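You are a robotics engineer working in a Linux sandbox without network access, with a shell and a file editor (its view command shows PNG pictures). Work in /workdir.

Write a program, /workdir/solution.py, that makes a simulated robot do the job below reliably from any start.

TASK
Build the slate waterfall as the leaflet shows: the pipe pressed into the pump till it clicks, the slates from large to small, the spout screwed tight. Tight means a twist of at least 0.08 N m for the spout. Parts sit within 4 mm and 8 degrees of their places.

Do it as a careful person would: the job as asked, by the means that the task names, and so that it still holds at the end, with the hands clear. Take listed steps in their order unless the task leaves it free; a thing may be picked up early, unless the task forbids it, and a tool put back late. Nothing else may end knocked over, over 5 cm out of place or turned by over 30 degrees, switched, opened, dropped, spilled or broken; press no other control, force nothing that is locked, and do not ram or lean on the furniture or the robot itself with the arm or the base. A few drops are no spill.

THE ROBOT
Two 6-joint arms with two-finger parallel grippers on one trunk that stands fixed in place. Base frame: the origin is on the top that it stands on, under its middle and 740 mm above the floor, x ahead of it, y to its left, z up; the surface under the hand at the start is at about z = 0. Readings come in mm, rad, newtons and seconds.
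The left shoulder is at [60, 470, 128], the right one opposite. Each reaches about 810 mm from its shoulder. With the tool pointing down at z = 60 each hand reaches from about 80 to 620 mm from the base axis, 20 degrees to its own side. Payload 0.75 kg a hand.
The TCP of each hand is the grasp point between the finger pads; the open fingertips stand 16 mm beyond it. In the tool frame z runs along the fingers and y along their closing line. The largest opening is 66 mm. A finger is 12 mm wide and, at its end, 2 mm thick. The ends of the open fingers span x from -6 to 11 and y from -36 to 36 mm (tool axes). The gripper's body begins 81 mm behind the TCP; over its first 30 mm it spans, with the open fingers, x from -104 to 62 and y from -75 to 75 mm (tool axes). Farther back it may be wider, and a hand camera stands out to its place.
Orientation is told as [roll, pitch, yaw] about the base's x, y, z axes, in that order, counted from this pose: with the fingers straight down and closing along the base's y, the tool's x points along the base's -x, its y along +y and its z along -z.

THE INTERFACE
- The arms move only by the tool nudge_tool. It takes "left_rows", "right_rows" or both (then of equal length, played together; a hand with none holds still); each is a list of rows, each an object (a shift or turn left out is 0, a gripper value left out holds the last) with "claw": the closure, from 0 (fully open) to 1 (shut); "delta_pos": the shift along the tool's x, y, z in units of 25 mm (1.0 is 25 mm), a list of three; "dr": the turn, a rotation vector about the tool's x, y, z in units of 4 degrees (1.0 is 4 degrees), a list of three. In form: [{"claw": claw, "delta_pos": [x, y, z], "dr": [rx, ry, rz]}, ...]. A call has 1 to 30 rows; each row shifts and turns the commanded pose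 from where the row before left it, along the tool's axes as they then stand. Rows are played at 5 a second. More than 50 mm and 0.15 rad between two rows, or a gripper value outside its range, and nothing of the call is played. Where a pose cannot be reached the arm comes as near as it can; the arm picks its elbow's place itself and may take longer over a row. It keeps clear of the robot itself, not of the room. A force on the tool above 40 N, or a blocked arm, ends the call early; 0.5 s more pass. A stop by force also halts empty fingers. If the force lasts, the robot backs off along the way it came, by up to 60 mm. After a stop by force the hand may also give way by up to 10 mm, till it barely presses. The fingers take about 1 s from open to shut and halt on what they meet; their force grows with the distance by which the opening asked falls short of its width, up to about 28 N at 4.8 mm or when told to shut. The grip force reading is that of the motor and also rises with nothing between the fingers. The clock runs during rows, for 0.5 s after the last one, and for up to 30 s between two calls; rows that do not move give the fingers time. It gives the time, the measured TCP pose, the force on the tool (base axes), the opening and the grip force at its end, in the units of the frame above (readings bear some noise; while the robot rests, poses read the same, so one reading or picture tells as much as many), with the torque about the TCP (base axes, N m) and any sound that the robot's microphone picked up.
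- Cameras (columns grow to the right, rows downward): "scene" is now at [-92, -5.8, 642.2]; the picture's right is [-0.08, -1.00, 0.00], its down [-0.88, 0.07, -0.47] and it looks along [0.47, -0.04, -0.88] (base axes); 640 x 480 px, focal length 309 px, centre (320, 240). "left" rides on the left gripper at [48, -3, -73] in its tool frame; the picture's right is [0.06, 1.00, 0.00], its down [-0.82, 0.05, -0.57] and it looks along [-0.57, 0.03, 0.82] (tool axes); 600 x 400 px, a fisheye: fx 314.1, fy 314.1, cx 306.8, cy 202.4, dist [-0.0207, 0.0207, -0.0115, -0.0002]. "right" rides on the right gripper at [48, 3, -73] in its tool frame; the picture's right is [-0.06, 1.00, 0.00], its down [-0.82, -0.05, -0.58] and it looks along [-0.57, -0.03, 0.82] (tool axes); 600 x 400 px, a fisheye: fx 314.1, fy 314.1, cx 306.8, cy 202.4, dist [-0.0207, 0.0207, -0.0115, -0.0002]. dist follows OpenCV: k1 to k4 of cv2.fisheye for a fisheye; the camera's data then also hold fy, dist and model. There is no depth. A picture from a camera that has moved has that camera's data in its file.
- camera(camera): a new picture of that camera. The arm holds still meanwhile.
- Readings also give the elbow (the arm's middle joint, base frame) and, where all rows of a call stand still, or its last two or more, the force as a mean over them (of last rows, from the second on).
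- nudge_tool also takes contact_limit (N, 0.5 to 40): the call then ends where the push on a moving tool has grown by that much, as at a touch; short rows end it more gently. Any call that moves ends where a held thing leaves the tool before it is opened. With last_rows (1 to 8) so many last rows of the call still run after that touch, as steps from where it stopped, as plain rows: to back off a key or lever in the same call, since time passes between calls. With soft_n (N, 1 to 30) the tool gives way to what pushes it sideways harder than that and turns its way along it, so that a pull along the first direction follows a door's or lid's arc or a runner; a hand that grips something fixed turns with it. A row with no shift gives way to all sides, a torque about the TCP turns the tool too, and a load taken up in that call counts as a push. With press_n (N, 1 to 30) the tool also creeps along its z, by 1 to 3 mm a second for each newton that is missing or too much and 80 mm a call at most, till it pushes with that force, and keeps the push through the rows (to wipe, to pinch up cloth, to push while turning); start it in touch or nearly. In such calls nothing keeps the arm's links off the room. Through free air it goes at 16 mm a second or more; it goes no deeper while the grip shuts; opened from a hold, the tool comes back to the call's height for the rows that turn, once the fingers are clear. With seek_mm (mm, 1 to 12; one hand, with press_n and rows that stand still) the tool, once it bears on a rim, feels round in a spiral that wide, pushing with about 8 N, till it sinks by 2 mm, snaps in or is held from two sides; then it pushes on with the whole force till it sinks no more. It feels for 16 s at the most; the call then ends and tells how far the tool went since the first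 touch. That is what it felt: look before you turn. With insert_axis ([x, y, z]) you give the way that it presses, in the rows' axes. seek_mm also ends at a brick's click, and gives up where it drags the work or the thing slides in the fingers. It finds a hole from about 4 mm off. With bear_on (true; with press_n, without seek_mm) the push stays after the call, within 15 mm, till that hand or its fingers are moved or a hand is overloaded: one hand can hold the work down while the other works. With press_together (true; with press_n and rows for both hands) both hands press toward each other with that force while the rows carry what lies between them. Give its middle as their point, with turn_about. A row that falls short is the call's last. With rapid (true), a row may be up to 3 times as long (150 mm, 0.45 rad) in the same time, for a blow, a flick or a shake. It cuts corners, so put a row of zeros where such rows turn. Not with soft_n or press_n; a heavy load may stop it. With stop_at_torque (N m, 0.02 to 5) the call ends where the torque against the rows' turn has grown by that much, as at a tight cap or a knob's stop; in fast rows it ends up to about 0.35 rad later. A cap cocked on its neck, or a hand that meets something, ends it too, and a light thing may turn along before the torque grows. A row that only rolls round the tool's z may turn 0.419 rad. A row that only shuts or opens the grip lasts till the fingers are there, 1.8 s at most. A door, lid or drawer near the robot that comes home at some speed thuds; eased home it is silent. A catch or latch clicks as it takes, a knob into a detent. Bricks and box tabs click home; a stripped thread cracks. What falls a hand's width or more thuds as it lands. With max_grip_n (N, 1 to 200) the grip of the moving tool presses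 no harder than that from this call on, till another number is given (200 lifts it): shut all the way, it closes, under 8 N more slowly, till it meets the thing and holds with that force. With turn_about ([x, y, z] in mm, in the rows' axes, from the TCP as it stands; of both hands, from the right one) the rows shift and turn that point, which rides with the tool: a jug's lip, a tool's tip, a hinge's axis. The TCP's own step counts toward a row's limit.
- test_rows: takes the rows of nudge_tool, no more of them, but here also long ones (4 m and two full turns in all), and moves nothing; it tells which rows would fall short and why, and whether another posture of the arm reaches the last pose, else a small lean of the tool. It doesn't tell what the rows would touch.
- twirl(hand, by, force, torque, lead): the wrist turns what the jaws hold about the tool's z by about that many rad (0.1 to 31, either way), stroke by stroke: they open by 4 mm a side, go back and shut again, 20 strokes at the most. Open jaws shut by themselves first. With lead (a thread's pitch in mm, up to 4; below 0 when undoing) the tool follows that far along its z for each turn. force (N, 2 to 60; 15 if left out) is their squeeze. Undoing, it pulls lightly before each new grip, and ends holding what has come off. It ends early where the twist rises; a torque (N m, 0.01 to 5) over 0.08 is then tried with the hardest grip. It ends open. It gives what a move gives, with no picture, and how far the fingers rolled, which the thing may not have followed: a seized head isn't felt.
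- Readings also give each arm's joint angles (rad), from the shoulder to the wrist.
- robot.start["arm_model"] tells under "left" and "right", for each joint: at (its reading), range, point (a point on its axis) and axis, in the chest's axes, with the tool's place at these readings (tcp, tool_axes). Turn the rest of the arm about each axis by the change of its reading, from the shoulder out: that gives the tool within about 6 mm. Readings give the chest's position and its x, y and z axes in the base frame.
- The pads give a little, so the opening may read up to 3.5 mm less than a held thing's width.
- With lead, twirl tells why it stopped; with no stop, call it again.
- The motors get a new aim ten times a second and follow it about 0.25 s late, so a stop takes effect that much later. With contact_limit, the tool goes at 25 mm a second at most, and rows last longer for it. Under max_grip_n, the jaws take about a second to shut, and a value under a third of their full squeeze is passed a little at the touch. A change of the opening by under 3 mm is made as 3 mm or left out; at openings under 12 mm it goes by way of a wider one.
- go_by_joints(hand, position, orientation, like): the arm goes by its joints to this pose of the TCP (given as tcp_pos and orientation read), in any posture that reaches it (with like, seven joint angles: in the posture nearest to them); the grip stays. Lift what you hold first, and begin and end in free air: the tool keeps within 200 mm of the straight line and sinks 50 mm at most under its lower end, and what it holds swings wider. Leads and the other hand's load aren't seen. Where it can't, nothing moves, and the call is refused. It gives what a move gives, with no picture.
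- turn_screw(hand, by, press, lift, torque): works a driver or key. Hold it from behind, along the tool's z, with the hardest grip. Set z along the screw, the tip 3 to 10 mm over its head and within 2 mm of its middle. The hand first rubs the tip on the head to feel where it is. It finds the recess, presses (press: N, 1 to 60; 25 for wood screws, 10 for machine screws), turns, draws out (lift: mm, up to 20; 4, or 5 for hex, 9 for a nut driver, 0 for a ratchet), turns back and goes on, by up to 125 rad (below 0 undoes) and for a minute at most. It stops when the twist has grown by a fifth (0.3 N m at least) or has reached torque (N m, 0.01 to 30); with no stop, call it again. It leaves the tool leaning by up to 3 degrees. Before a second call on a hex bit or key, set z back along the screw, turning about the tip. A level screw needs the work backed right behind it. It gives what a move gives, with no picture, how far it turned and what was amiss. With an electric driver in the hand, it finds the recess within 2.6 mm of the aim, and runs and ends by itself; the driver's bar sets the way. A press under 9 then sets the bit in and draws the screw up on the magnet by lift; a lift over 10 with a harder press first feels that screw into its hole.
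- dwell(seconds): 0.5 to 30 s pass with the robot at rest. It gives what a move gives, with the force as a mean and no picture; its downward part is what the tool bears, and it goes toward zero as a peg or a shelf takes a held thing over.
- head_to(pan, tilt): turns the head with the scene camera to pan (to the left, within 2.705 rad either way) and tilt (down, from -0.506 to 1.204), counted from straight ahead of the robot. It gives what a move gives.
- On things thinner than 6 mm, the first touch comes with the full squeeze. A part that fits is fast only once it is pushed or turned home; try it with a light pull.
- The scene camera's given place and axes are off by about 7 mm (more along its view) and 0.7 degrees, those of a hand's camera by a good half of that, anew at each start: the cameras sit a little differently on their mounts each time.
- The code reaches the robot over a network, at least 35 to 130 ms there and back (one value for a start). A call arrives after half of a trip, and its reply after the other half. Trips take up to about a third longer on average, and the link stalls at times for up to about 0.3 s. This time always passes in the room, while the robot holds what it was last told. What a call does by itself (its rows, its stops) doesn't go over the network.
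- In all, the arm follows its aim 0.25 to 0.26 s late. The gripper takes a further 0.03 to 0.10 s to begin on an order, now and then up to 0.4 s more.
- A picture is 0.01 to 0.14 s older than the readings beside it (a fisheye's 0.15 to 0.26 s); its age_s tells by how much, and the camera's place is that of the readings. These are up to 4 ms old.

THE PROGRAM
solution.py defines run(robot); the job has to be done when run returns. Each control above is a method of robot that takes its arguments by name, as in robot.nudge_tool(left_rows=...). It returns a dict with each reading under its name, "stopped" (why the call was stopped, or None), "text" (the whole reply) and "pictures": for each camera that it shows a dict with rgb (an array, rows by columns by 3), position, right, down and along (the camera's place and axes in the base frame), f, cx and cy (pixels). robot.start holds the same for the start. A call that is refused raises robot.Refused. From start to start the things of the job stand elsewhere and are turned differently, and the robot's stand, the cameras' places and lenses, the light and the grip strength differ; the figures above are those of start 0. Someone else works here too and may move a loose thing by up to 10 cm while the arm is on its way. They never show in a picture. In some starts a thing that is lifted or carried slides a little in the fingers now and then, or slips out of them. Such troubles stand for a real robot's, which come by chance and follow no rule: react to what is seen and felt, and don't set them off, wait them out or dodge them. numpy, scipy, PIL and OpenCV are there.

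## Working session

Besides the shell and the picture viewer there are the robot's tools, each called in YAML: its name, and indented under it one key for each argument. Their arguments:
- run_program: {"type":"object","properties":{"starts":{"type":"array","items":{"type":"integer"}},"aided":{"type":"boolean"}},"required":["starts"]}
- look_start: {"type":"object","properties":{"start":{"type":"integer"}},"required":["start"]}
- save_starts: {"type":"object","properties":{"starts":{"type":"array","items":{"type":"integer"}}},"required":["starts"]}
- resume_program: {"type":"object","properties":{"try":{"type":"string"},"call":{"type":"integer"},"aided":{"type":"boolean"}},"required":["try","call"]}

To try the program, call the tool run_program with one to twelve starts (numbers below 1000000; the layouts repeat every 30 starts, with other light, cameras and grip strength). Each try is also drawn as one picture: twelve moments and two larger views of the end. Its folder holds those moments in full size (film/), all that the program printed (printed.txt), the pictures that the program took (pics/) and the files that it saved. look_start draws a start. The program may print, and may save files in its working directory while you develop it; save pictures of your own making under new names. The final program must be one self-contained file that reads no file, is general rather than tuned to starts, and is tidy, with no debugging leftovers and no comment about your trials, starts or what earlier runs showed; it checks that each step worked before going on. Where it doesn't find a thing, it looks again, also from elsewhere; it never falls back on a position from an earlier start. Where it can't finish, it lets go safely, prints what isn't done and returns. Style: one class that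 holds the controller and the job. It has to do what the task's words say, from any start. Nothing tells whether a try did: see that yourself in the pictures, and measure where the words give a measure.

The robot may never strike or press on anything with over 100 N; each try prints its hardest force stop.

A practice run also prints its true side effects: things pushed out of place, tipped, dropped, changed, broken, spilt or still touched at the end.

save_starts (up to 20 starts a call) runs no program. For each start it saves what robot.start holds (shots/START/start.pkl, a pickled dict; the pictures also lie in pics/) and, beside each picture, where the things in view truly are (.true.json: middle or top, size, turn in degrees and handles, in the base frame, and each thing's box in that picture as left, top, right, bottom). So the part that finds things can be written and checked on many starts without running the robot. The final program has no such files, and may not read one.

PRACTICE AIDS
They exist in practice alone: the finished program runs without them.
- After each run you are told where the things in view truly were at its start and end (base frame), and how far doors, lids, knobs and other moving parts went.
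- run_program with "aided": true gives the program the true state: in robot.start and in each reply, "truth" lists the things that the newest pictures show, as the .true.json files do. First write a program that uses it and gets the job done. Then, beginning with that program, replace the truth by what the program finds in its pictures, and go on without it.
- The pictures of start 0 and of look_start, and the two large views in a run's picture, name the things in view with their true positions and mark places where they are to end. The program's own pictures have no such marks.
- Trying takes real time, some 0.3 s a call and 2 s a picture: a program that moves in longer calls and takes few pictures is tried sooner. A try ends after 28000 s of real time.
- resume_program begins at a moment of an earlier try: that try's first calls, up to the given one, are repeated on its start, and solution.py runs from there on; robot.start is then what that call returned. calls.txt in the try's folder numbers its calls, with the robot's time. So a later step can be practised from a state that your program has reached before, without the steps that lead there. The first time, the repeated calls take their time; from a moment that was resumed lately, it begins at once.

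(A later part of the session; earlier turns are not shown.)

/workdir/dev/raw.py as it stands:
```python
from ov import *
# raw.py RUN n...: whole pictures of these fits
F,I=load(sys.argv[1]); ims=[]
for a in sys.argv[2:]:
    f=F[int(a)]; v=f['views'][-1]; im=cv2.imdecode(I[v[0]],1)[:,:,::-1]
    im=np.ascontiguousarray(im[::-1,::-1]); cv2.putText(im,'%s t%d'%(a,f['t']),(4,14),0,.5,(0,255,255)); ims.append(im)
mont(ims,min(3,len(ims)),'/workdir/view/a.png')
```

run_program:
  starts: [162,193,194,196,198,199,200,201]
  aided: true

```text
start 162: the program ran to its end; ended at 1815 s after 1522 calls; force stops 0; side effects: none; picture: runs/056_start162/film.png
truly, at the start (base frame, mm): waterfall basin middle [305.0, -10.0, 28.0], turned -90.0 degrees; cordless pump middle [480.0, 368.0, 17.0], turned 65.0 degrees; filter jacket middle [179.0, 255.0, 13.0], turned 120.0 degrees; basin deck middle [362.0, 211.0, 11.0], turned 8.0 degrees; largest slate middle [146.0, -216.0, 5.0], turned 171.0 degrees; spacer middle [507.0, -375.0, 7.0], turned 74.0 degrees; large slate middle [127.0, 21.0, 5.0], turned -163.0 degrees; spacer middle [306.0, -525.0, 7.0], turned -111.0 degrees; middle slate middle [447.0, -75.0, 5.0], turned -15.0 degrees; spacer middle [361.0, -425.0, 7.0], turned 51.0 degrees; small slate middle [447.0, -196.0, 5.0], turned -11.0 degrees; spacer middle [510.0, -268.0, 7.0], turned 59.0 degrees; smallest slate middle [275.0, -454.0, 5.0], turned 136.0 degrees; plant cup middle [164.0, -311.0, 33.0], turned -69.0 degrees; plant cup middle [412.0, -315.0, 33.0], turned -12.0 degrees; riser pipe middle [283.0, 354.0, 84.0], turned -68.0 degrees
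truly, at the end (base frame, mm): waterfall basin middle [305.0, -10.0, 28.0], turned -90.0 degrees; basin deck middle [306.0, -10.0, 57.0], turned 90.0 degrees; largest slate middle [306.0, -10.0, 72.0], turned -90.0 degrees; large slate middle [306.0, -10.0, 96.0], turned -30.0 degrees; spacer middle [307.0, -10.0, 156.0], turned 52.0 degrees; middle slate middle [306.0, -10.0, 120.0], turned 30.0 degrees; spacer middle [306.0, -10.0, 108.0], turned 67.0 degrees; small slate middle [306.0, -10.0, 144.0], turned 110.0 degrees; smallest slate middle [306.0, -10.0, 168.0], turned 177.0 degrees; plant cup middle [259.0, 69.0, 56.0], turned 35.0 degrees; plant cup middle [352.0, -88.0, 56.0], turned 61.0 degrees; riser pipe middle [305.0, -10.0, 105.0], turned -72.0 degrees; spout middle [306.0, -10.0, 189.0], turned -111.0 degrees; wiper head middle [55.0, 635.0, 23.0], turned -90.0 degrees; rake head middle [105.0, 695.0, 22.0], turned -90.0 degrees; brush head middle [5.0, 695.0, 20.0], turned -90.0 degrees
The waterfall is built.
rec 2 tests 127 END t=1815 cpu=57 pics=161

start 193: the program ran to its end; ended at 1839 s after 1464 calls; force stops 0; side effects: none; picture: runs/056_start193/film.png
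truly, at the start (base frame, mm): waterfall basin middle [206.0, 77.0, 28.0], turned 19.0 degrees; cordless pump middle [265.0, 468.0, 17.0], turned 177.0 degrees; filter jacket middle [472.0, 198.0, 13.0], turned 91.0 degrees; basin deck middle [443.0, 486.0, 11.0], turned 68.0 degrees; largest slate middle [304.0, -213.0, 5.0], turned 14.0 degrees; spacer middle [235.0, -329.0, 7.0], turned -175.0 degrees; large slate middle [449.0, -169.0, 5.0], turned -120.0 degrees; spacer middle [184.0, -406.0, 7.0], turned 24.0 degrees; middle slate middle [431.0, -44.0, 5.0], turned -76.0 degrees; spacer middle [223.0, -132.0, 7.0], turned 177.0 degrees; small slate middle [487.0, -417.0, 5.0], turned 88.0 degrees; spacer middle [548.0, -221.0, 7.0], turned 0.0 degrees; smallest slate middle [411.0, -378.0, 5.0], turned -92.0 degrees; plant cup middle [508.0, -321.0, 33.0], turned 175.0 degrees; plant cup middle [361.0, -308.0, 33.0], turned 123.0 degrees; riser pipe middle [254.0, 324.0, 84.0], turned -76.0 degrees
truly, at the end (base frame, mm): waterfall basin middle [206.0, 77.0, 28.0], turned 19.0 degrees; basin deck middle [207.0, 78.0, 57.0], turned 19.0 degrees; largest slate middle [207.0, 78.0, 72.0], turned -161.0 degrees; large slate middle [207.0, 78.0, 96.0], turned -101.0 degrees; middle slate middle [206.0, 78.0, 120.0], turned -42.0 degrees; small slate middle [207.0, 78.0, 144.0], turned 39.0 degrees; smallest slate middle [207.0, 78.0, 168.0], turned 107.0 degrees; plant cup middle [266.0, 147.0, 56.0], turned 180.0 degrees; plant cup middle [148.0, 10.0, 56.0], turned 113.0 degrees; spout middle [207.0, 77.0, 189.0], turned -14.0 degrees; wiper head middle [55.0, 735.0, 23.0], turned -90.0 degrees; rake head middle [105.0, 795.0, 22.0], turned -90.0 degrees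; cottage middle [250.0, -585.0, 26.0], turned -90.0 degrees; brush head middle [5.0, 795.0, 20.0], turned -90.0 degrees; fir trunk middle [335.0, -595.0, 34.0], turned -90.0 degrees; cottage roof middle [250.0, -490.0, 16.0], turned -90.0 degrees
The waterfall is built.
rec 1 tests 219 END t=1838 cpu=55 pics=143

start 194: the program ran to its end; ended at 1920 s after 1532 calls; force stops 0; side effects: none; picture: runs/056_start194/film.png
truly, at the start (base frame, mm): waterfall basin middle [320.0, 2.0, 28.0], turned -88.0 degrees; cordless pump middle [110.0, 305.0, 17.0], turned -79.0 degrees; filter jacket middle [126.0, 189.0, 13.0], turned -139.0 degrees; basin deck middle [418.0, 365.0, 11.0], turned 29.0 degrees; largest slate middle [127.0, -101.0, 5.0], turned -67.0 degrees; spacer middle [458.0, -87.0, 7.0], turned 44.0 degrees; large slate middle [397.0, -237.0, 5.0], turned -98.0 degrees; spacer middle [327.0, -312.0, 7.0], turned -91.0 degrees; middle slate middle [318.0, -190.0, 5.0], turned -95.0 degrees; spacer middle [178.0, -225.0, 7.0], turned -35.0 degrees; small slate middle [526.0, -391.0, 5.0], turned 47.0 degrees; spacer middle [445.0, -134.0, 7.0], turned 98.0 degrees; smallest slate middle [258.0, -288.0, 5.0], turned 98.0 degrees; plant cup middle [85.0, -260.0, 33.0], turned 70.0 degrees; plant cup middle [247.0, -408.0, 33.0], turned 127.0 degrees; riser pipe middle [231.0, 300.0, 84.0], turned -103.0 degrees
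truly, at the end (base frame, mm): waterfall basin middle [320.0, 2.0, 28.0], turned -88.0 degrees; basin deck middle [321.0, 3.0, 57.0], turned -88.0 degrees; largest slate middle [321.0, 3.0, 72.0], turned 92.0 degrees; spacer middle [320.0, 3.0, 156.0], turned 2.0 degrees; large slate middle [321.0, 2.0, 96.0], turned -27.0 degrees; middle slate middle [320.0, 2.0, 120.0], turned -148.0 degrees; small slate middle [320.0, 3.0, 144.0], turned -68.0 degrees; smallest slate middle [320.0, 3.0, 168.0], turned -1.0 degrees; plant cup middle [272.0, 79.0, 56.0], turned -10.0 degrees; plant cup middle [370.0, -73.0, 56.0], turned 144.0 degrees; spout middle [320.0, 2.0, 189.0], turned 84.0 degrees; wiper head middle [55.0, 635.0, 23.0], turned -90.0 degrees; rake head middle [105.0, 695.0, 22.0], turned -90.0 degrees; brush head middle [5.0, 695.0, 20.0], turned -90.0 degrees; cottage middle [250.0, -685.0, 26.0], turned -90.0 degrees; cottage roof middle [250.0, -590.0, 16.0], turned -90.0 degrees
The waterfall is built.
rec 1 tests 208 END t=1920 cpu=55 pics=145

start 196: the program ran to its end; ended at 2006 s after 1507 calls; force stops 0; side effects: none; picture: runs/056_start196/film.png
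truly, at the start (base frame, mm): waterfall basin middle [323.0, 87.0, 28.0], turned -88.0 degrees; cordless pump middle [439.0, 491.0, 17.0], turned -65.0 degrees; filter jacket middle [156.0, 286.0, 13.0], turned -29.0 degrees; basin deck middle [412.0, 333.0, 11.0], turned -95.0 degrees; largest slate middle [312.0, -99.0, 5.0], turned -180.0 degrees; spacer middle [328.0, -281.0, 7.0], turned -41.0 degrees; large slate middle [162.0, -27.0, 5.0], turned -155.0 degrees; spacer middle [279.0, -281.0, 7.0], turned -23.0 degrees; middle slate middle [413.0, -378.0, 5.0], turned 77.0 degrees; spacer middle [478.0, 115.0, 7.0], turned -142.0 degrees; small slate middle [147.0, -134.0, 5.0], turned 13.0 degrees; spacer middle [330.0, -195.0, 7.0], turned -41.0 degrees; smallest slate middle [263.0, -197.0, 5.0], turned 5.0 degrees; plant cup middle [62.0, -280.0, 33.0], turned -23.0 degrees; plant cup middle [568.0, -257.0, 33.0], turned -76.0 degrees; riser pipe middle [261.0, 462.0, 84.0], turned -98.0 degrees
truly, at the end (base frame, mm): waterfall basin middle [323.0, 87.0, 28.0], turned -88.0 degrees; basin deck middle [324.0, 87.0, 57.0], turned -88.0 degrees; largest slate middle [323.0, 88.0, 72.0], turned 91.0 degrees; large slate middle [323.0, 87.0, 96.0], turned 151.0 degrees; middle slate middle [323.0, 87.0, 120.0], turned -148.0 degrees; spacer middle [323.0, 88.0, 156.0], turned -112.0 degrees; small slate middle [323.0, 87.0, 144.0], turned 113.0 degrees; smallest slate middle [323.0, 87.0, 168.0], turned -178.0 degrees; plant cup middle [275.0, 164.0, 56.0], turned 153.0 degrees; plant cup middle [372.0, 11.0, 56.0], turned -71.0 degrees; spout middle [323.0, 87.0, 189.0], turned -57.0 degrees; wiper head middle [55.0, 735.0, 23.0], turned -90.0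 degrees; rake head middle [105.0, 795.0, 22.0], turned -90.0 degrees; cottage middle [250.0, -585.0, 26.0], turned -90.0 degrees; brush head middle [5.0, 795.0, 20.0], turned -90.0 degrees; fir trunk middle [335.0, -595.0, 34.0], turned -90.0 degrees
The waterfall is built.
rec 4 tests 125 END t=2006 cpu=63 pics=164

start 198: the program ran to its end; ended at 1514 s after 898 calls; force stops 0; side effects: none; picture: runs/056_start198/film.png
truly, at the start (base frame, mm): waterfall basin middle [307.0, 45.0, 28.0], turned -87.0 degrees; cordless pump middle [431.0, 138.0, 17.0], turned -4.0 degrees; filter jacket middle [122.0, 119.0, 13.0], turned 19.0 degrees; basin deck middle [338.0, 349.0, 11.0], turned 87.0 degrees; largest slate middle [106.0, -144.0, 5.0], turned 5.0 degrees; spacer middle [315.0, -252.0, 7.0], turned 9.0 degrees; large slate middle [432.0, -187.0, 5.0], turned 69.0 degrees; spacer middle [510.0, -341.0, 7.0], turned 61.0 degrees; middle slate middle [291.0, -172.0, 5.0], turned -23.0 degrees; spacer middle [344.0, -452.0, 7.0], turned -15.0 degrees; small slate middle [387.0, -340.0, 5.0], turned 60.0 degrees; spacer middle [216.0, -309.0, 7.0], turned 9.0 degrees; smallest slate middle [572.0, -320.0, 5.0], turned 95.0 degrees; plant cup middle [424.0, -434.0, 33.0], turned -43.0 degrees; plant cup middle [103.0, -340.0, 33.0], turned 45.0 degrees; riser pipe middle [180.0, 328.0, 84.0], turned -106.0 degrees
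truly, at the end (base frame, mm): waterfall basin middle [307.0, 44.0, 28.0], turned -87.0 degrees; basin deck middle [307.0, 44.0, 57.0], turned -87.0 degrees; largest slate middle [106.0, -144.0, 5.0], turned 5.0 degrees; spacer middle [315.0, -252.0, 7.0], turned 9.0 degrees; large slate middle [432.0, -187.0, 5.0], turned 69.0 degrees; spacer middle [510.0, -341.0, 7.0], turned 61.0 degrees; middle slate middle [291.0, -172.0, 5.0], turned -23.0 degrees; spacer middle [344.0, -452.0, 7.0], turned -15.0 degrees; small slate middle [387.0, -340.0, 5.0], turned 60.0 degrees; spacer middle [216.0, -309.0, 7.0], turned 9.0 degrees; smallest slate middle [572.0, -320.0, 5.0], turned 95.0 degrees; plant cup middle [357.0, -32.0, 56.0], turned 110.0 degrees; plant cup middle [60.0, -354.0, 19.0], turned -71.0 degrees; riser pipe middle [307.0, 45.0, 105.0], turned 81.0 degrees; spout middle [533.0, -189.0, 15.0], turned -112.0 degrees; wiper head middle [55.0, 685.0, 23.0], turned -90.0 degrees
no cup was found; not done: cup, largest slate, spacer, large slate, spacer, middle slate, spacer, small slate, spacer, smallest slate, spout
rec 7 tests 58 END t=1514 cpu=56 pics=178

start 199: the program ran to its end; ended at 1823 s after 1482 calls; force stops 0; side effects: none; picture: runs/056_start199/film.png
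truly, at the start (base frame, mm): waterfall basin middle [374.0, 29.0, 28.0], turned -180.0 degrees; cordless pump middle [438.0, -109.0, 17.0], turned 130.0 degrees; filter jacket middle [146.0, 256.0, 13.0], turned 100.0 degrees; basin deck middle [395.0, 289.0, 11.0], turned -92.0 degrees; largest slate middle [167.0, 36.0, 5.0], turned 28.0 degrees; spacer middle [435.0, -380.0, 7.0], turned -167.0 degrees; large slate middle [434.0, -213.0, 5.0], turned 149.0 degrees; spacer middle [242.0, -381.0, 7.0], turned 150.0 degrees; middle slate middle [138.0, -151.0, 5.0], turned -47.0 degrees; spacer middle [333.0, -379.0, 7.0], turned 176.0 degrees; small slate middle [324.0, -312.0, 5.0], turned 169.0 degrees; spacer middle [534.0, -273.0, 7.0], turned -161.0 degrees; smallest slate middle [528.0, -460.0, 5.0], turned -15.0 degrees; plant cup middle [193.0, -61.0, 33.0], turned 66.0 degrees; plant cup middle [345.0, -441.0, 33.0], turned 67.0 degrees; riser pipe middle [273.0, 376.0, 84.0], turned -80.0 degrees
truly, at the end (base frame, mm): waterfall basin middle [374.0, 29.0, 28.0], turned -180.0 degrees; basin deck middle [374.0, 28.0, 57.0], turned 180.0 degrees; largest slate middle [374.0, 29.0, 72.0], turned -1.0 degrees; large slate middle [374.0, 28.0, 96.0], turned -120.0 degrees; middle slate middle [374.0, 28.0, 120.0], turned -61.0 degrees; small slate middle [374.0, 28.0, 144.0], turned -161.0 degrees; smallest slate middle [374.0, 28.0, 168.0], turned 88.0 degrees; plant cup middle [453.0, 74.0, 56.0], turned -16.0 degrees; plant cup middle [296.0, -18.0, 56.0], turned -169.0 degrees; spout middle [374.0, 29.0, 189.0], turned 122.0 degrees; wiper head middle [55.0, 635.0, 23.0], turned -90.0 degrees; rake head middle [105.0, 695.0, 22.0], turned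 -90.0 degrees; brush head middle [5.0, 695.0, 20.0], turned -90.0 degrees; spade head middle [205.0, 695.0, 26.0], turned -90.0 degrees; cottage middle [250.0, -685.0, 26.0], turned -90.0 degrees; cottage roof middle [250.0, -590.0, 16.0], turned -90.0 degrees
The waterfall is built.
rec 2 tests 123 END t=1823 cpu=57 pics=156

start 200: the program ran to its end; ended at 2128 s after 1751 calls; force stops 0; side effects: none; picture: runs/056_start200/film.png
truly, at the start (base frame, mm): waterfall basin middle [270.0, -2.0, 28.0], turned -88.0 degrees; cordless pump middle [391.0, 26.0, 17.0], turned 176.0 degrees; filter jacket middle [138.0, 207.0, 13.0], turned 40.0 degrees; basin deck middle [357.0, 244.0, 11.0], turned -93.0 degrees; largest slate middle [107.0, -10.0, 5.0], turned 73.0 degrees; spacer middle [522.0, -357.0, 7.0], turned -100.0 degrees; large slate middle [376.0, -188.0, 5.0], turned 28.0 degrees; spacer middle [192.0, -248.0, 7.0], turned 91.0 degrees; middle slate middle [262.0, -191.0, 5.0], turned -85.0 degrees; spacer middle [385.0, -59.0, 7.0], turned -85.0 degrees; small slate middle [204.0, -319.0, 5.0], turned 152.0 degrees; spacer middle [225.0, -432.0, 7.0], turned 162.0 degrees; smallest slate middle [400.0, -311.0, 5.0], turned -116.0 degrees; plant cup middle [72.0, -256.0, 33.0], turned 68.0 degrees; plant cup middle [322.0, -384.0, 33.0], turned -146.0 degrees; riser pipe middle [222.0, 330.0, 84.0], turned -64.0 degrees
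truly, at the end (base frame, mm): waterfall basin middle [270.0, -2.0, 28.0], turned -88.0 degrees; basin deck middle [271.0, -2.0, 57.0], turned -88.0 degrees; largest slate middle [270.0, -2.0, 72.0], turned -88.0 degrees; large slate middle [270.0, -2.0, 96.0], turned 152.0 degrees; middle slate middle [270.0, -2.0, 120.0], turned -149.0 degrees; small slate middle [270.0, -2.0, 144.0], turned 111.0 degrees; smallest slate middle [270.0, -2.0, 168.0], turned -179.0 degrees; plant cup middle [222.0, 74.0, 56.0], turned 37.0 degrees; plant cup middle [318.0, -79.0, 56.0], turned 7.0 degrees; spout middle [271.0, -2.0, 189.0], turned 21.0 degrees; rake head middle [55.0, 695.0, 22.0], turned -90.0 degrees; cottage middle [200.0, -685.0, 26.0], turned -90.0 degrees; wiper head middle [5.0, 635.0, 23.0], turned -90.0 degrees; cottage roof middle [200.0, -590.0, 16.0], turned -90.0 degrees; fir trunk middle [285.0, -695.0, 34.0], turned -90.0 degrees; brush head middle [-45.0, 695.0, 20.0], turned -90.0 degrees
The waterfall is built.
rec 6 tests 291 END t=2128 cpu=84 pics=172

start 201: the program ran to its end; ended at 1816 s after 1505 calls; force stops 0; side effects: none; picture: runs/056_start201/film.png
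truly, at the start (base frame, mm): waterfall basin middle [272.0, 67.0, 28.0], turned -92.0 degrees; cordless pump middle [415.0, 110.0, 17.0], turned -34.0 degrees; filter jacket middle [90.0, 226.0, 13.0], turned 134.0 degrees; basin deck middle [375.0, 317.0, 11.0], turned -89.0 degrees; largest slate middle [248.0, -156.0, 5.0], turned -69.0 degrees; spacer middle [199.0, -253.0, 7.0], turned -81.0 degrees; large slate middle [377.0, -183.0, 5.0], turned -36.0 degrees; spacer middle [93.0, -139.0, 7.0], turned 22.0 degrees; middle slate middle [106.0, 59.0, 5.0], turned -155.0 degrees; spacer middle [380.0, -100.0, 7.0], turned 24.0 degrees; small slate middle [559.0, -289.0, 5.0], turned -16.0 degrees; spacer middle [182.0, -342.0, 7.0], turned -128.0 degrees; smallest slate middle [375.0, -378.0, 5.0], turned 152.0 degrees; plant cup middle [160.0, -140.0, 33.0], turned 98.0 degrees; plant cup middle [542.0, -442.0, 33.0], turned 16.0 degrees; riser pipe middle [222.0, 294.0, 84.0], turned -91.0 degrees
truly, at the end (base frame, mm): waterfall basin middle [272.0, 67.0, 28.0], turned -92.0 degrees; basin deck middle [273.0, 67.0, 57.0], turned -92.0 degrees; largest slate middle [273.0, 68.0, 72.0], turned -93.0 degrees; large slate middle [273.0, 67.0, 96.0], turned 148.0 degrees; middle slate middle [273.0, 67.0, 120.0], turned -153.0 degrees; small slate middle [273.0, 67.0, 144.0], turned 107.0 degrees; spacer middle [273.0, 67.0, 156.0], turned 3.0 degrees; smallest slate middle [273.0, 67.0, 168.0], turned -3.0 degrees; plant cup middle [315.0, -13.0, 56.0], turned -161.0 degrees; plant cup middle [230.0, 147.0, 56.0], turned 11.0 degrees; spout middle [272.0, 67.0, 189.0], turned 138.0 degrees; tamper head middle [105.0, 685.0, 21.0], turned -90.0 degrees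; wiper head middle [5.0, 685.0, 23.0], turned -90.0 degrees; cottage middle [200.0, -635.0, 26.0], turned -90.0 degrees; rake head middle [55.0, 745.0, 22.0], turned -90.0 degrees; cottage roof middle [200.0, -540.0, 16.0], turned -90.0 degrees
The waterfall is built.
rec 2 tests 173 END t=1816 cpu=62 pics=153
```

```bash
cd /workdir; W=150 ./st 056_start162 056_start193 056_start194 056_start196 056_start198 056_start199 056_start200 056_start201 | grep -v "^pump:"
```

```text
## 056_start162 The waterfall is built. rec 2 tests 127 END t=1815 cpu=57 pics=161 
 384 enter -> False after 0 steps: 
 384 insert -> False rel (-0.6 -2.4 21.6 y-0.3 t0.2)
 464 REPLY  None ['heard: snap']
 555 ease_in -> True(307.3 -10.3 45.4 y-89.6 t0.1)
 960 insert -> False rel (2.2 0.9 64.5 y0.1 t0.4)
1172 TROUBLE in pick the spacer isn't where it was
1182 confirm -> False right spacer (309.1 -525.5 0.0 y0.0 t0.0) 1.89 #686
## 056_start193 The waterfall is built. rec 1 tests 219 END t=1838 cpu=55 pics=143 
 364 REPLY  None ['heard: snap']
## 056_start194 The waterfall is built. rec 1 tests 208 END t=1920 cpu=55 pics=145 
 359 REPLY  None ['heard: snap']
 895 put_down (150.0 0.0 0.0 y90.0 t0.0)
## 056_start196 The waterfall is built. rec 4 tests 125 END t=2006 cpu=63 pics=164 
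 362 REPLY  None ['heard: snap']
1215 REPLY  stopped in row 8 (right hand): the held thing left the tool []
1215 TROUBLE in pick the right arm was stopped: stopped in row 8 (right hand): the held thing left the tool
1246 REPLY  stopped in row 6 (right hand): the held thing left the tool []
1246 TROUBLE in pick the right arm was stopped: stopped in row 6 (right hand): the held thing left the tool
1437 put_down (150.0 0.0 0.0 y90.0 t0.0)
1564 TROUBLE in pick the spout isn't where it was
1576 confirm -> False right spout (411.2 -271.3 0.0 y0.0 t0.0) 1.93 #847
1585 confirm -> False left spout (73.2 733.9 0.0 y0.0 t0.0) 0.65 #848
1591 confirm -> False left spout (512.7 636.7 0.0 y0.0 t0.0) 0.55 #849
1594 confirm -> False left spout (568.4 622.3 0.0 y0.0 t0.0) 0.46 #850
## 056_start198 no cup was found; not done: cup, largest slate, spacer, large slate, spacer, middle slate, spacer, small slate, spacer, smallest slate, spout rec 7 tests 58 END t=1514 cpu=56 pics=178 
 356 REPLY  None ['heard: snap']
 648 REPLY  stopped in row 8 (right hand): the held thing left the tool []
 648 TROUBLE in pick the right arm was stopped: stopped in row 8 (right hand): the held thing left the tool
 657 confirm -> False right cup (98.1 -342.5 0.0 y0.0 t0.0) 3.00 #356
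 804 TROUBLE in fetch no cup was found
 945 TROUBLE in fetch no cup was found
1086 TROUBLE in fetch no cup was found
1226 TROUBLE in fetch no cup was found
1368 TROUBLE in fetch no cup was found
1510 TROUBLE in fetch no cup was found
## 056_start199 The waterfall is built. rec 2 tests 123 END t=1823 cpu=57 pics=156 
 396 REPLY  None ['heard: snap']
 484 ease_in -> True(375.9 32.5 45.5 y-179.5 t0.5)
 873 REPLY  stopped in row 9 (right hand): the held thing left the tool []
 873 TROUBLE in pick the right arm was stopped: stopped in row 9 (right hand): the held thing left the tool
 955 confirm -> False right spacer (340.5 -401.9 0.0 y0.0 t0.0) 0.87 #558
1131 confirm -> False right spacer (247.7 -403.9 0.0 y0.0 t0.0) 0.87 #661
## 056_start200 The waterfall is built. rec 6 tests 291 END t=2128 cpu=84 pics=172 
 416 REPLY  None ['heard: snap']
 722 REPLY  None ["left hand out of reach, approached as far as the arm can: row 1 (row 1: the arm would meet the robot's body; short by 6.0 mm and 0.
 722 TROUBLE in pick the left arm was stopped: too near to the robot
 780 REPLY  None ["left hand out of reach, approached as far as the arm can: row 1 (row 1: the arm would meet the robot's body; short by 10.0 mm and 0
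 780 TROUBLE in pick the left arm was stopped: too near to the robot
 838 REPLY  None ["left hand out of reach, approached as far as the arm can: row 1 (row 1: the arm would meet the robot's body; short by 6.0 mm and 0.
 838 TROUBLE in pick the left arm was stopped: too near to the robot
 906 REPLY  None ["left hand out of reach, approached as far as the arm can: row 1 (row 1: the arm would meet the robot's body; short by 4.0 mm and 0.
 906 TROUBLE in pick the left arm was stopped: too near to the robot
 972 REPLY  None ["left hand out of reach, approached as far as the arm can: row 1 (row 1: the arm would meet the robot's body; short by 5.0 mm and 0.
 972 TROUBLE in pick the left arm was stopped: too near to the robot
1023 put_down (75.0 -275.0 0.0 y135.0 t0.0)
1325 insert -> False rel (0.3 -0.1 88.4 y-0.1 t0.1)
1574 confirm -> False right spacer (526.0 -377.7 0.0 y0.0 t0.0) 0.68 #722
1586 confirm -> False left spacer (569.2 519.8 0.0 y0.0 t0.0) 0.54 #723
1590 confirm -> False left spacer (611.0 516.6 0.0 y0.0 t0.0) 0.52 #724
1594 confirm -> False left spacer (548.7 524.9 0.0 y0.0 t0.0) 0.51 #725
1615 confirm -> False left spacer (595.8 514.0 0.0 y0.0 t0.0) 0.54 #726
1620 confirm -> False left spacer (549.1 524.5 0.0 y0.0 t0.0) 0.51 #727
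1625 confirm -> False left spacer (496.0 526.0 0.0 y0.0 t0.0) 0.47 #728
## 056_start201 The waterfall is built. rec 2 tests 173 END t=1816 cpu=62 pics=153 
 339 REPLY  None ['heard: snap']
 426 ease_in -> True(268.9 61.1 45.6 y86.7 t0.5)
 819 put_down (100.0 -150.0 0.0 y90.0 t0.0)
1157 REPLY  stopped in row 6 (right hand): the held thing left the tool []
1157 TROUBLE in pick the right arm was stopped: stopped in row 6 (right hand): the held thing left the tool
```

```bash
cd /workdir; for f in runs/*/log.txt; do awk -v f=$(basename $(dirname $f)) '/ pick [a-z]/ && !/->/ && !/TROUBLE/ {last=$0} /held thing left|slipped out/ && (/REPLY/||/slipped/) {print f, $1, substr($0,index($0,"row"),22), "|", substr(last,1,60)}' $f; done; echo; grep -c " pick [a-z].*lean" runs/05[3-6]*/log.txt | awk -F: '{s+=$2} END {print s, "picks in", NR}'; awk '$1>=625 && $1<=700' runs/056_start198/log.txt | cut -c1-200
```

```text
028_start60 383  383 TROUBLE in check_ |  266 fit#64 pick pipe sup 0.93 seen 0.95 moved [ 1.3 -0.1  0
035_start60 129 row 6 (left hand): the |  117 fit#35 pick pump sup 0.76 seen 1.00 moved [-0.   0.5  0
039_start60 557 row 5 (right hand): th |  533 pick cup right lean 38 w 38 cost 3.9 from (351.4 -506.5
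040_start64 2177 row 9 (right hand): th | 2159 pick spout right lean 0 w 25 cost 1.6 from (358.5 -247.
040_start65 534 row 9 (right hand): th |  512 pick cup right lean 24 w 38 cost 3.4 from (445.0 -313.5
040_start65 561 row 7 (right hand): th |  541 pick cup right lean 24 w 38 cost 3.1 from (442.2 -317.0
043_start81 1618 row 16 (left hand): th | 
047_start79 1924 row 2 (left hand): the | 
055_start159 738 row 6 (right hand): th |  717 pick largest slate right lean 18 w 56 cost 4.8 from (30
055_start159 1497 row 9 (right hand): th | 1473 pick spacer right lean 24 w 24 cost 1.9 from (223.4 -33
055_start161 1680 row 6 (right hand): th | 1659 pick small slate right lean 46 w 44 cost 3.2 from (394.
056_start196 1215 row 8 (right hand): th | 1194 pick small slate right lean 46 w 44 cost 2.5 from (148.
056_start196 1246 row 6 (right hand): th | 1224 pick small slate right lean 38 w 44 cost 3.3 from (146.
056_start198 648 row 8 (right hand): th |  621 pick cup right lean -24 w 38 cost 4.6 from (96.5 -343.4
056_start199 873 row 9 (right hand): th |  853 pick large slate right lean 30 w 52 cost 1.4 from (435.
056_start201 1157 row 6 (right hand): th | 1137 pick spacer right lean 24 w 24 cost 1.9 from (196.5 -25

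370 picks in 23
 636 closely cup joint #353 0.85 alone #355 0.94  moved [ 1.2 -0.2  0.9] [0. 0. 0.]
 643 steps 69:-0.1,0.2,-0.1|2 59:0.7,0.2,0.5|3 51:0.2,0.4,-0.1|2 44:0.1,0.4,-0.0|2 38:-0.2,-0.7,-1.1|2 33:-0.4,-0.6,0.4|2 29:-0.0,0.2,0.4|2
 648 REPLY nudge_tool stopped in row 8 (right hand): the held thing left the tool; the commanded pose is now the measured one []
 648 TROUBLE in pick the right arm was stopped: stopped in row 8 (right hand): the held thing left the tool; the commanded pose is now the measured one
 648 recover 
 650 install ======== cup
 657 confirm -> False right cup (98.1 -342.5 0.0 y0.0 t0.0) 3.00 #356
 675 survey -> leaflets [array([529.5,  60.6]), array([ 518.8, -835.8]), array([347.3, 958.3])] smallest(568,-317)1.92 spacer(506,-338)1.86 spacer(340,-452)1.84 spacer(210,-311)1.62 largest(108,-146)0
```

```bash
cd /workdir/dev; python3 raw.py 056_start198 355 356 357
```

```text
Traceback (most recent call last):
  File "/workdir/dev/raw.py", line 5, in <module>
    f=F[int(a)]; v=f['views'][-1]; im=cv2.imdecode(I[v[0]],1)[:,:,::-1]
      ~^^^^^^^^
IndexError: list index out of range
```

View /workdir/view/a.png

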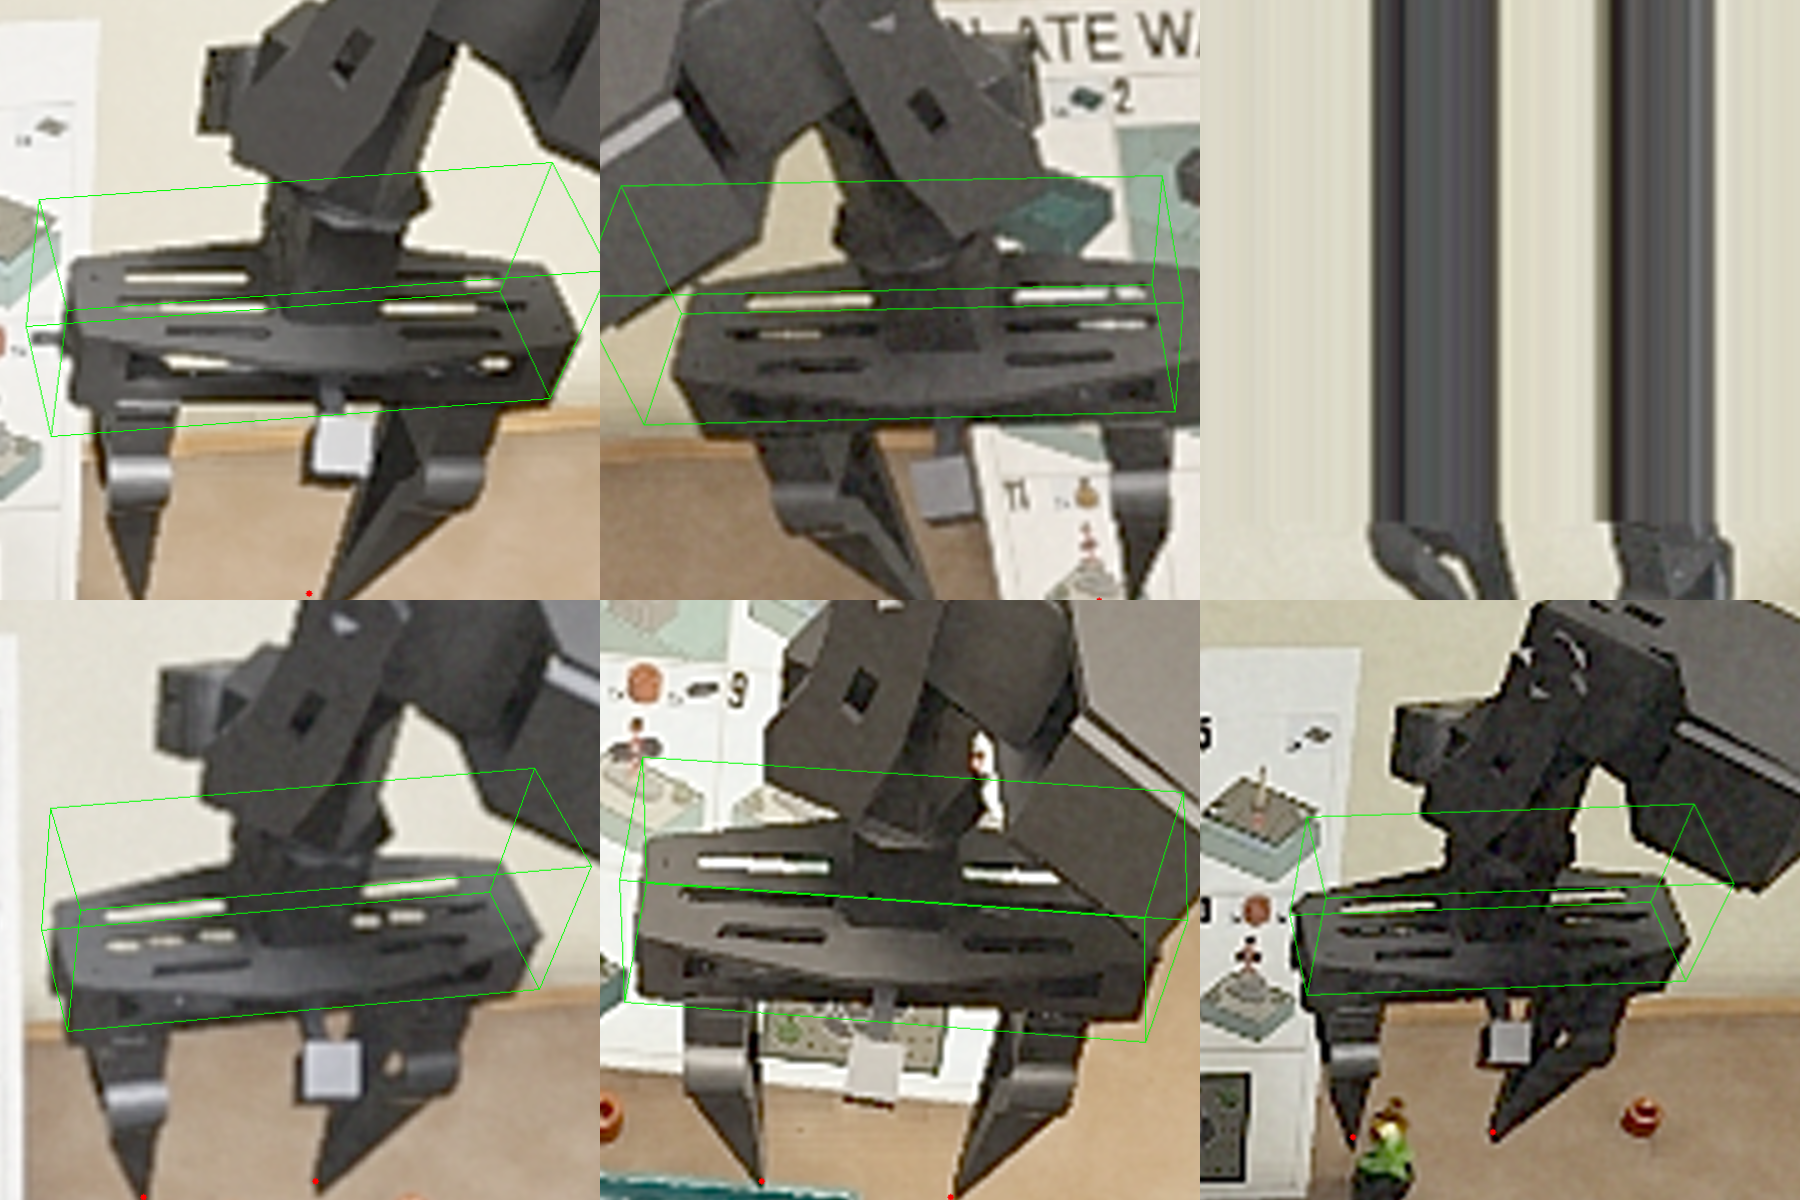

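```bash
cd /workdir/dev; python3 raw.py 056_start198 353 355 356; awk '$1>=600 && $1<=625' ../runs/056_start198/log.txt | cut -c1-200;  awk '$1>=557 && $1<=600' ../runs/039_start60/log.txt | cut -c1-200 | head -8; awk '$1>=534 && $1<=590' ../runs/040_start65/log.txt | grep confirm | cut -c1-200;  awk '$1>=2177 && $1<=2200' ../runs/040_start64/log.txt | grep confirm | cut -c1-200; awk '$1>=129 && $1<=160' ../runs/035_start60/log.txt | cut -c1-200 | head
```

```text
 600 measure -> pipe seen True #313 sup 0.93 rel (0.0 -0.4 26.1 y149.9 t0.1)
 600 measure -> deck seen True #321 sup 0.96 rel (-0.6 0.1 45.5 y180.0 t0.2)
 600 measure -> cup seen False #322 sup 0.43 rel (-78.6 -45.9 23.0 y60.0 t0.0)
 600 inspect -> right basin (296.5 43.1 0.0 y93.6 t0.0) true waterfall basin [307.0, 44.0, 28.0] y-87
 613 measure -> pipe seen True #341 sup 0.90 rel (0.1 -0.3 26.3 y149.9 t0.1)
 613 measure -> deck seen True #347 sup 0.96 rel (-0.6 0.2 45.6 y180.0 t0.2)
 613 measure -> cup seen True #348 sup 0.54 rel (-78.4 -45.3 21.8 y60.0 t0.2)
 613 inspect -> right basin (296.6 42.8 0.1 y93.5 t0.0) true waterfall basin [307.0, 44.0, 28.0] y-87
 613 review -> None
 613 install ======== cup
 621 confirm -> True right cup (96.5 -343.4 0.0 y0.0 t0.0) 2.01 #351 true plant cup [103.0, -340.0, 33.0] y45
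 621 pick cup right lean -24 w 38 cost 4.6 from (96.5 -343.4 0.0 y75.0 t0.0) to (245.7 117.3 33.0 y-86.5 t0.0)
 557 NEWKEY stopped in row 5 (right hand)
 557 REPLY nudge_tool stopped in row 5 (right hand): the held thing left the tool; the commanded pose is now the measured one []
 557 TROUBLE in pick the right arm was stopped: stopped in row 5 (right hand): the held thing left the tool; the commanded pose is now the measured one
 557 recover 
 568 confirm -> False right cup (350.0 -505.1 0.0 y0.0 t0.0) 3.00 #151
 574 confirm -> True right cup (161.4 -338.8 0.0 y0.0 t0.0) 1.70 #156 true plant cup [161.0, -342.0, 33.0] y-166
 574 pick cup right lean 38 w 38 cost 3.9 from (161.4 -338.8 0.0 y-105.0 t0.0) to (253.7 60.9 23.0 y136.6 t0.0)
 586 fit#157 grasp cup sup 0.37 seen 0.57 moved [-0.3 -0.5  1.9] [0. 0. 0.]
 541 confirm -> True right cup (442.2 -317.0 0.0 y0.0 t0.0) 1.55 #171 true plant cup [442.0, -318.0, 33.0] y20
 569 confirm -> False right cup (443.3 -316.1 0.0 y0.0 t0.0) 3.00 #173
 574 confirm -> True right cup (199.5 -313.3 0.0 y0.0 t0.0) 1.59 #177 true plant cup [198.0, -313.0, 33.0] y149
2184 confirm -> False right spout (357.6 -247.2 0.0 y0.0 t0.0) 3.00 #410
2186 confirm -> True right spout (334.4 -208.9 0.0 y0.0 t0.0) 1.92 #411 true spout [331.0, -209.0, 15.0] y87
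 129 REPLY nudge_tool stopped in row 6 (left hand): the held thing left the tool; the commanded pose is now the measured one []
 129 TROUBLE in pick the left arm was stopped: stopped in row 6 (left hand): the held thing left the tool; the commanded pose is now the measured one
 129 recover 
 137 confirm -> True left pump (384.3 87.8 0.0 y-70.9 t0.0) 1.96 #38 true cordless pump [384.0, 85.0, 17.0] y-72
 137 pick pump left lean 10 w 40 cost 2.8 from (384.3 87.8 0.0 y-70.9 t0.0) to (178.1 11.5 6.0 y-178.2 t0.0)
 145 fit#39 pick pump sup 0.84 seen 1.00 moved [-0.5  0.   0.5] [ 0.   0.  -0.5]
 152 steps 60:-0.1,-0.1,-0.7|2 50:0.3,0.2,0.5|2 42:-0.4,0.0,0.1|1 35:0.4,0.7,0.0|2 29:0.0,0.6,-0.4|1 24:-0.0,0.3,0.0|1 20:-0.2,-0.3,1.5|2
 158 check_hold -> #40 sup 0.81 moved [-0.1  1.5 -0.7] [-0.  -0.6 -0.7] at (384.6 89.1 97.8 y-72.2 t0.4) w39.4
 158 pick -> width 39.4
 158 place left
```

View /workdir/view/a.png

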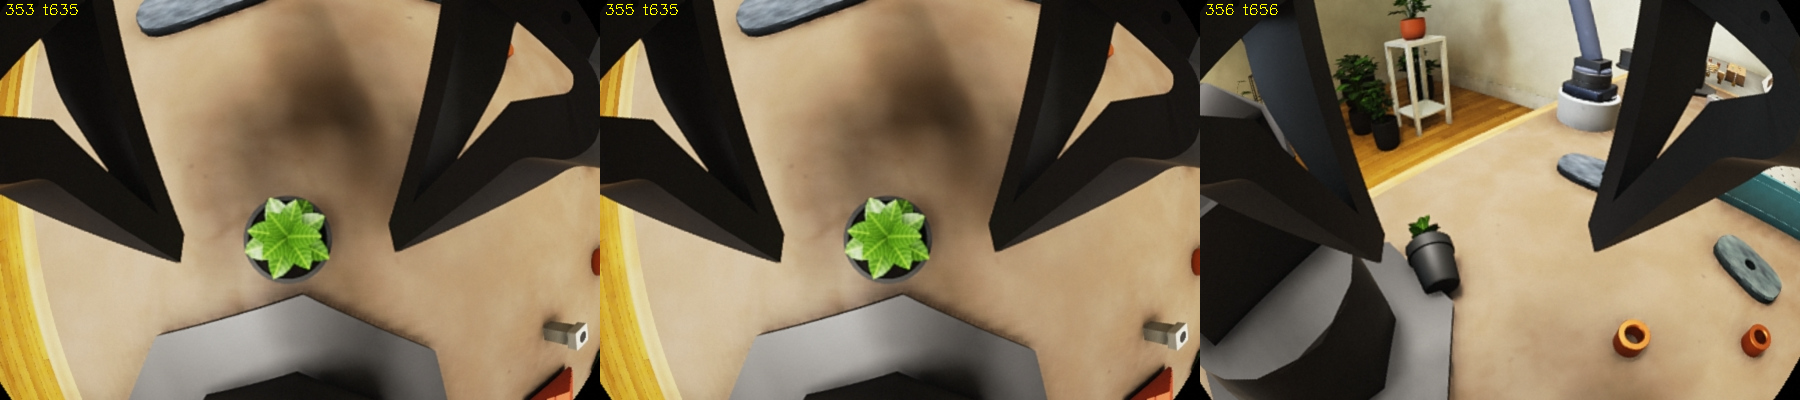

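```bash
cd /workdir; sed -n 90,197p src/b_edges.py; sed -n 1,66p src/a_math.py
```

```text
def search(view, shape, pose, reach, turns=(0.0,), alike=None, motion="slide"):
    """The pose, moved by up to `reach` mm and turned by one of `turns`, whose edges match best. The `motion` is
    a slide in its own plane, a lean, or a swing about the camera, as when the camera's aim is in doubt.
    The colour counts too if `alike` tells for each pixel how well it has the shape's."""
    middle, pivot = apply(pose, shape.middle * UP), upright(0, 0, shape.middle)
    eye = make_pose(view.pose[:3, 3], facing(middle - view.pose[:3, 3]))
    distance = norm(middle - eye[:3, 3])

    def moved(x, y, angle):
        if motion == "swing":
            return eye @ make_pose(rotation=from_rotvec([x / distance, y / distance, angle])) @ inverse(eye) @ pose
        if motion == "lean":
            return pose @ pivot @ make_pose(rotation=from_rotvec(np.array([x, y, 0]) / shape.size[2])) @ inverse(pivot)
        return pose @ upright(x, y, 0, angle)

    def on_grid(points, angle):
        here, *slid = (pixels(view, apply(moved(*axis, angle), points)) for axis in ((0, 0), (1, 0), (0, 1)))
        return here + np.tensordot(grid, slid - here, 1)

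    pixel = distance / view.lens.fx
    for stride, sigma, span in ((2 * pixel, 1.3, reach), (0.7 * pixel, 0.4, 3 * pixel)):
        steps = np.arange(-math.ceil(span / stride), math.ceil(span / stride) + 1) * stride
        grid = np.stack(np.meshgrid(steps, steps), -1).reshape(-1, 2)
        grid = grid[norm(grid) <= span + stride / 2]
        field, best = edge_field(view, sigma), (-2.0, pose)
        for angle in turns:
            edges = visible_edges(view, shape, moved(0, 0, angle))
            doubled = np.c_[edges.normals[:, 0] ** 2 - edges.normals[:, 1] ** 2, 2 * edges.normals.prod(1)]
            scores = (sample(field, on_grid(edges.points, angle)) * doubled).sum((1, 2)) / (len(doubled) + 1)
            if alike is not None:
                scores += 0.3 * sample(alike, on_grid(shape.patch, angle)).mean(1)
            if scores.max() > best[0]:
                best = (scores.max(), moved(*grid[scores.argmax()], angle))
        pose = best[1]
        turns = np.array([-0.5, -0.25, 0, 0.25, 0.5]) * (turns[1] - turns[0]) if len(turns) > 1 else (0.0,)
    return pose


def foliage(view):
    return (view.tones[..., 1] < -0.08) & (view.tones[..., 2] < -0.3)


def match_edges(view, shape, pose, reach, screens):
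    """Looks up to `reach` pixels across each sample for an edge. Brightness has to drop across a crease,
    and the shape's tint, if it has one, across its outline. `screens` are boxes that may hide samples."""
    edges = visible_edges(view, shape, pose)
    widest = reach + edges.slack.max(initial=1) - 1
    offsets = np.arange(-math.ceil(widest) - 1.5, widest + 2, 0.5)
    lines = edges.uv[:, None] + offsets[:, None] * edges.normals[:, None]
    free = view.free * ~foliage(view) if shape.leafy else view.free
    seen = sample(free, lines[:, np.abs(offsets) <= 2.5]).min(1) > 0.99
    seen &= ~screened(view.pose[:3, 3], apply(pose, edges.points), screens)
    along = edges.normals[:, None, ::-1] * (1, -1)
    colours = sum(sample(view.rgb, lines + side * along) for side in (-1, 0, 1)) / 3
    drop = (colours[:, :-2] - colours[:, 2:]) / (colours.mean((1, 2))[:, None, None] + 25)
    strength = np.where(edges.crease[:, None] & shape.matt, drop.mean(2), norm(drop) / 1.7)
    if shape.tint is not None:
        strength = np.where((edges.outer & ~edges.crease)[:, None], drop @ shape.tint, strength)
    strength = strength * (sample(free, lines[:, 1:-1]) > 0.99)
    before, middle, after, offsets = strength[:, :-2], strength[:, 1:-1], strength[:, 2:], offsets[2:-2]
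    share = offsets / (reach + edges.slack[:, None] - 1)
    peaks = np.where((middle > before) & (middle >= after) & (np.abs(share) <= 1), np.maximum(middle, 0), 0)
    best = np.arange(len(peaks)), (np.sqrt(peaks) * np.exp(-0.7 * share ** 2)).argmax(1)
    offset = offsets[best[1]] + np.clip(0.25 * (after - before)[best] / ((2 * middle - before - after)[best] + 1e-9),
                                        -0.5, 0.5)
    return Record(view=view, points=edges.points[seen], uv=(edges.uv + offset[:, None] * edges.normals)[seen],
                  normals=(edges.normals / edges.slack[:, None])[seen],
                  weight=np.clip((peaks[best] - 0.015) / 0.06, 0, 1)[seen], total=max(len(seen), 1))


def fit(views, shape, pose, spread, reaches=(3, 2, 2), screens=()):
    """Moves a pose till the shape's edges lie on those in the views. `spread` tells how far it is expected
    to shift along, and to turn about, the shape's axes at its middle; zero fixes that freedom.
    The result's support is the share of the unhidden samples that found their edge."""
    centre = upright(0, 0, shape.middle)
    free = np.flatnonzero(spread)
    spread = np.asarray(spread, float)[free]

    def moved(change):
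        full = np.zeros(6)
        full[free] = change * spread
        return pose @ centre @ make_pose(full[:3], from_rotvec(full[3:])) @ inverse(centre)

    def misfit(change):
        there = moved(change)
        return np.concatenate([((pixels(m.view, apply(there, m.points)) - m.uv) * m.normals).sum(1) for m in matches])

    change = np.zeros(len(free))
    for reach in reaches:
        matches = [match_edges(view, shape, moved(change), reach, screens) for view in views]
        strength = np.concatenate([m.weight for m in matches])
        errors = misfit(change)
        slopes = np.stack([(misfit(change + 1e-3 * axis) - errors) * 1e3 for axis in np.eye(len(free))], 1)
        step = np.zeros(len(free))
        for width in np.linspace(reach, max(0.3 * reach, 0.8), 4):
            weights = strength / (1 + ((errors + slopes @ step) / width) ** 2) ** 2 / max(1.0, width) ** 2
            normal = slopes.T @ (slopes * weights[:, None]) + np.eye(len(free))
            step = -np.linalg.solve(normal, slopes.T @ (weights * errors) + change)
        change = change + step
    agree = np.minimum(strength * 2, 1) * (np.abs(misfit(change)) < 1.0)
    for match, part in zip(matches, np.split(agree, np.cumsum([len(m.weight) for m in matches])[:-1])):
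        match.agree = part
    return Record(pose=moved(change), support=agree.sum() / (len(agree) + 2), matches=matches,
                  seen=len(agree) / sum(m.total for m in matches))


"""Builds the slate waterfall: pump, jacket, pipe, deck, cups, slates with spacers, spout."""
import contextlib
import itertools
import math
from types import SimpleNamespace as Record

import cv2
import numpy as np
from scipy.spatial.transform import Rotation

# ---------------------------------------------------------------- poses and the arms' kinematics
# Lengths are in mm, angles in rad. A pose is a 4 x 4 matrix. Joint vectors leave out the
# dummy joint and count about the same axes on both arms.

HANDS = ("left", "right")
OTHER = {"left": "right", "right": "left"}
UP = np.array([0.0, 0.0, 1.0])
TOOL_DOWN = np.diag([-1.0, 1.0, -1.0])
SHOULDER = {"left": np.array([60.0, 470.0, 128.0]), "right": np.array([60.0, -470.0, 128.0])}
JOINT_SIGN = {"left": np.array([-1, 1, 1, -1, 1, -1]), "right": np.ones(6)}
JOINT_LOW = np.array([-3.0, -1.765, 0.35, -2.7, 0.22, -2.9])
JOINT_HIGH = np.array([3.0, 1.17, 3.05, 2.7, 2.15, 2.9])
JOINT_STIFFNESS = np.array([300.0, 300.0, 300.0, 80.0, 80.0, 80.0])
UPPER_ARM = np.array([59.5, 0.0, 300.0])
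FOREARM = 300.0
HAND_LENGTH = 199.8
FULL_OPENING = 66.0


def turn(axis, angle):
    """Rotation matrix about a base axis (0, 1, 2); an array of angles gives a stack of them."""
    angle = np.asarray(angle, float)
    out = np.zeros(angle.shape + (3, 3))
    i, j = (axis + 1) % 3, (axis + 2) % 3
    out[..., axis, axis] = 1
    out[..., i, i] = out[..., j, j] = np.cos(angle)
    out[..., j, i] = np.sin(angle)
    out[..., i, j] = -out[..., j, i]
    return out


def from_rotvec(vector):
    return Rotation.from_rotvec(vector).as_matrix()


def to_rotvec(matrix):
    return Rotation.from_matrix(matrix).as_rotvec()


def wrap(angle, period=2 * math.pi):
    return (angle + period / 2) % period - period / 2


def norm(vectors):
    return np.linalg.norm(vectors, axis=-1)


def make_pose(position=(0, 0, 0), rotation=np.eye(3)):
    pose = np.eye(4)
    pose[:3, :3], pose[:3, 3] = rotation, position
    return pose


def upright(x, y, z=0.0, yaw=0.0):
    return make_pose((x, y, z), turn(2, yaw))
```

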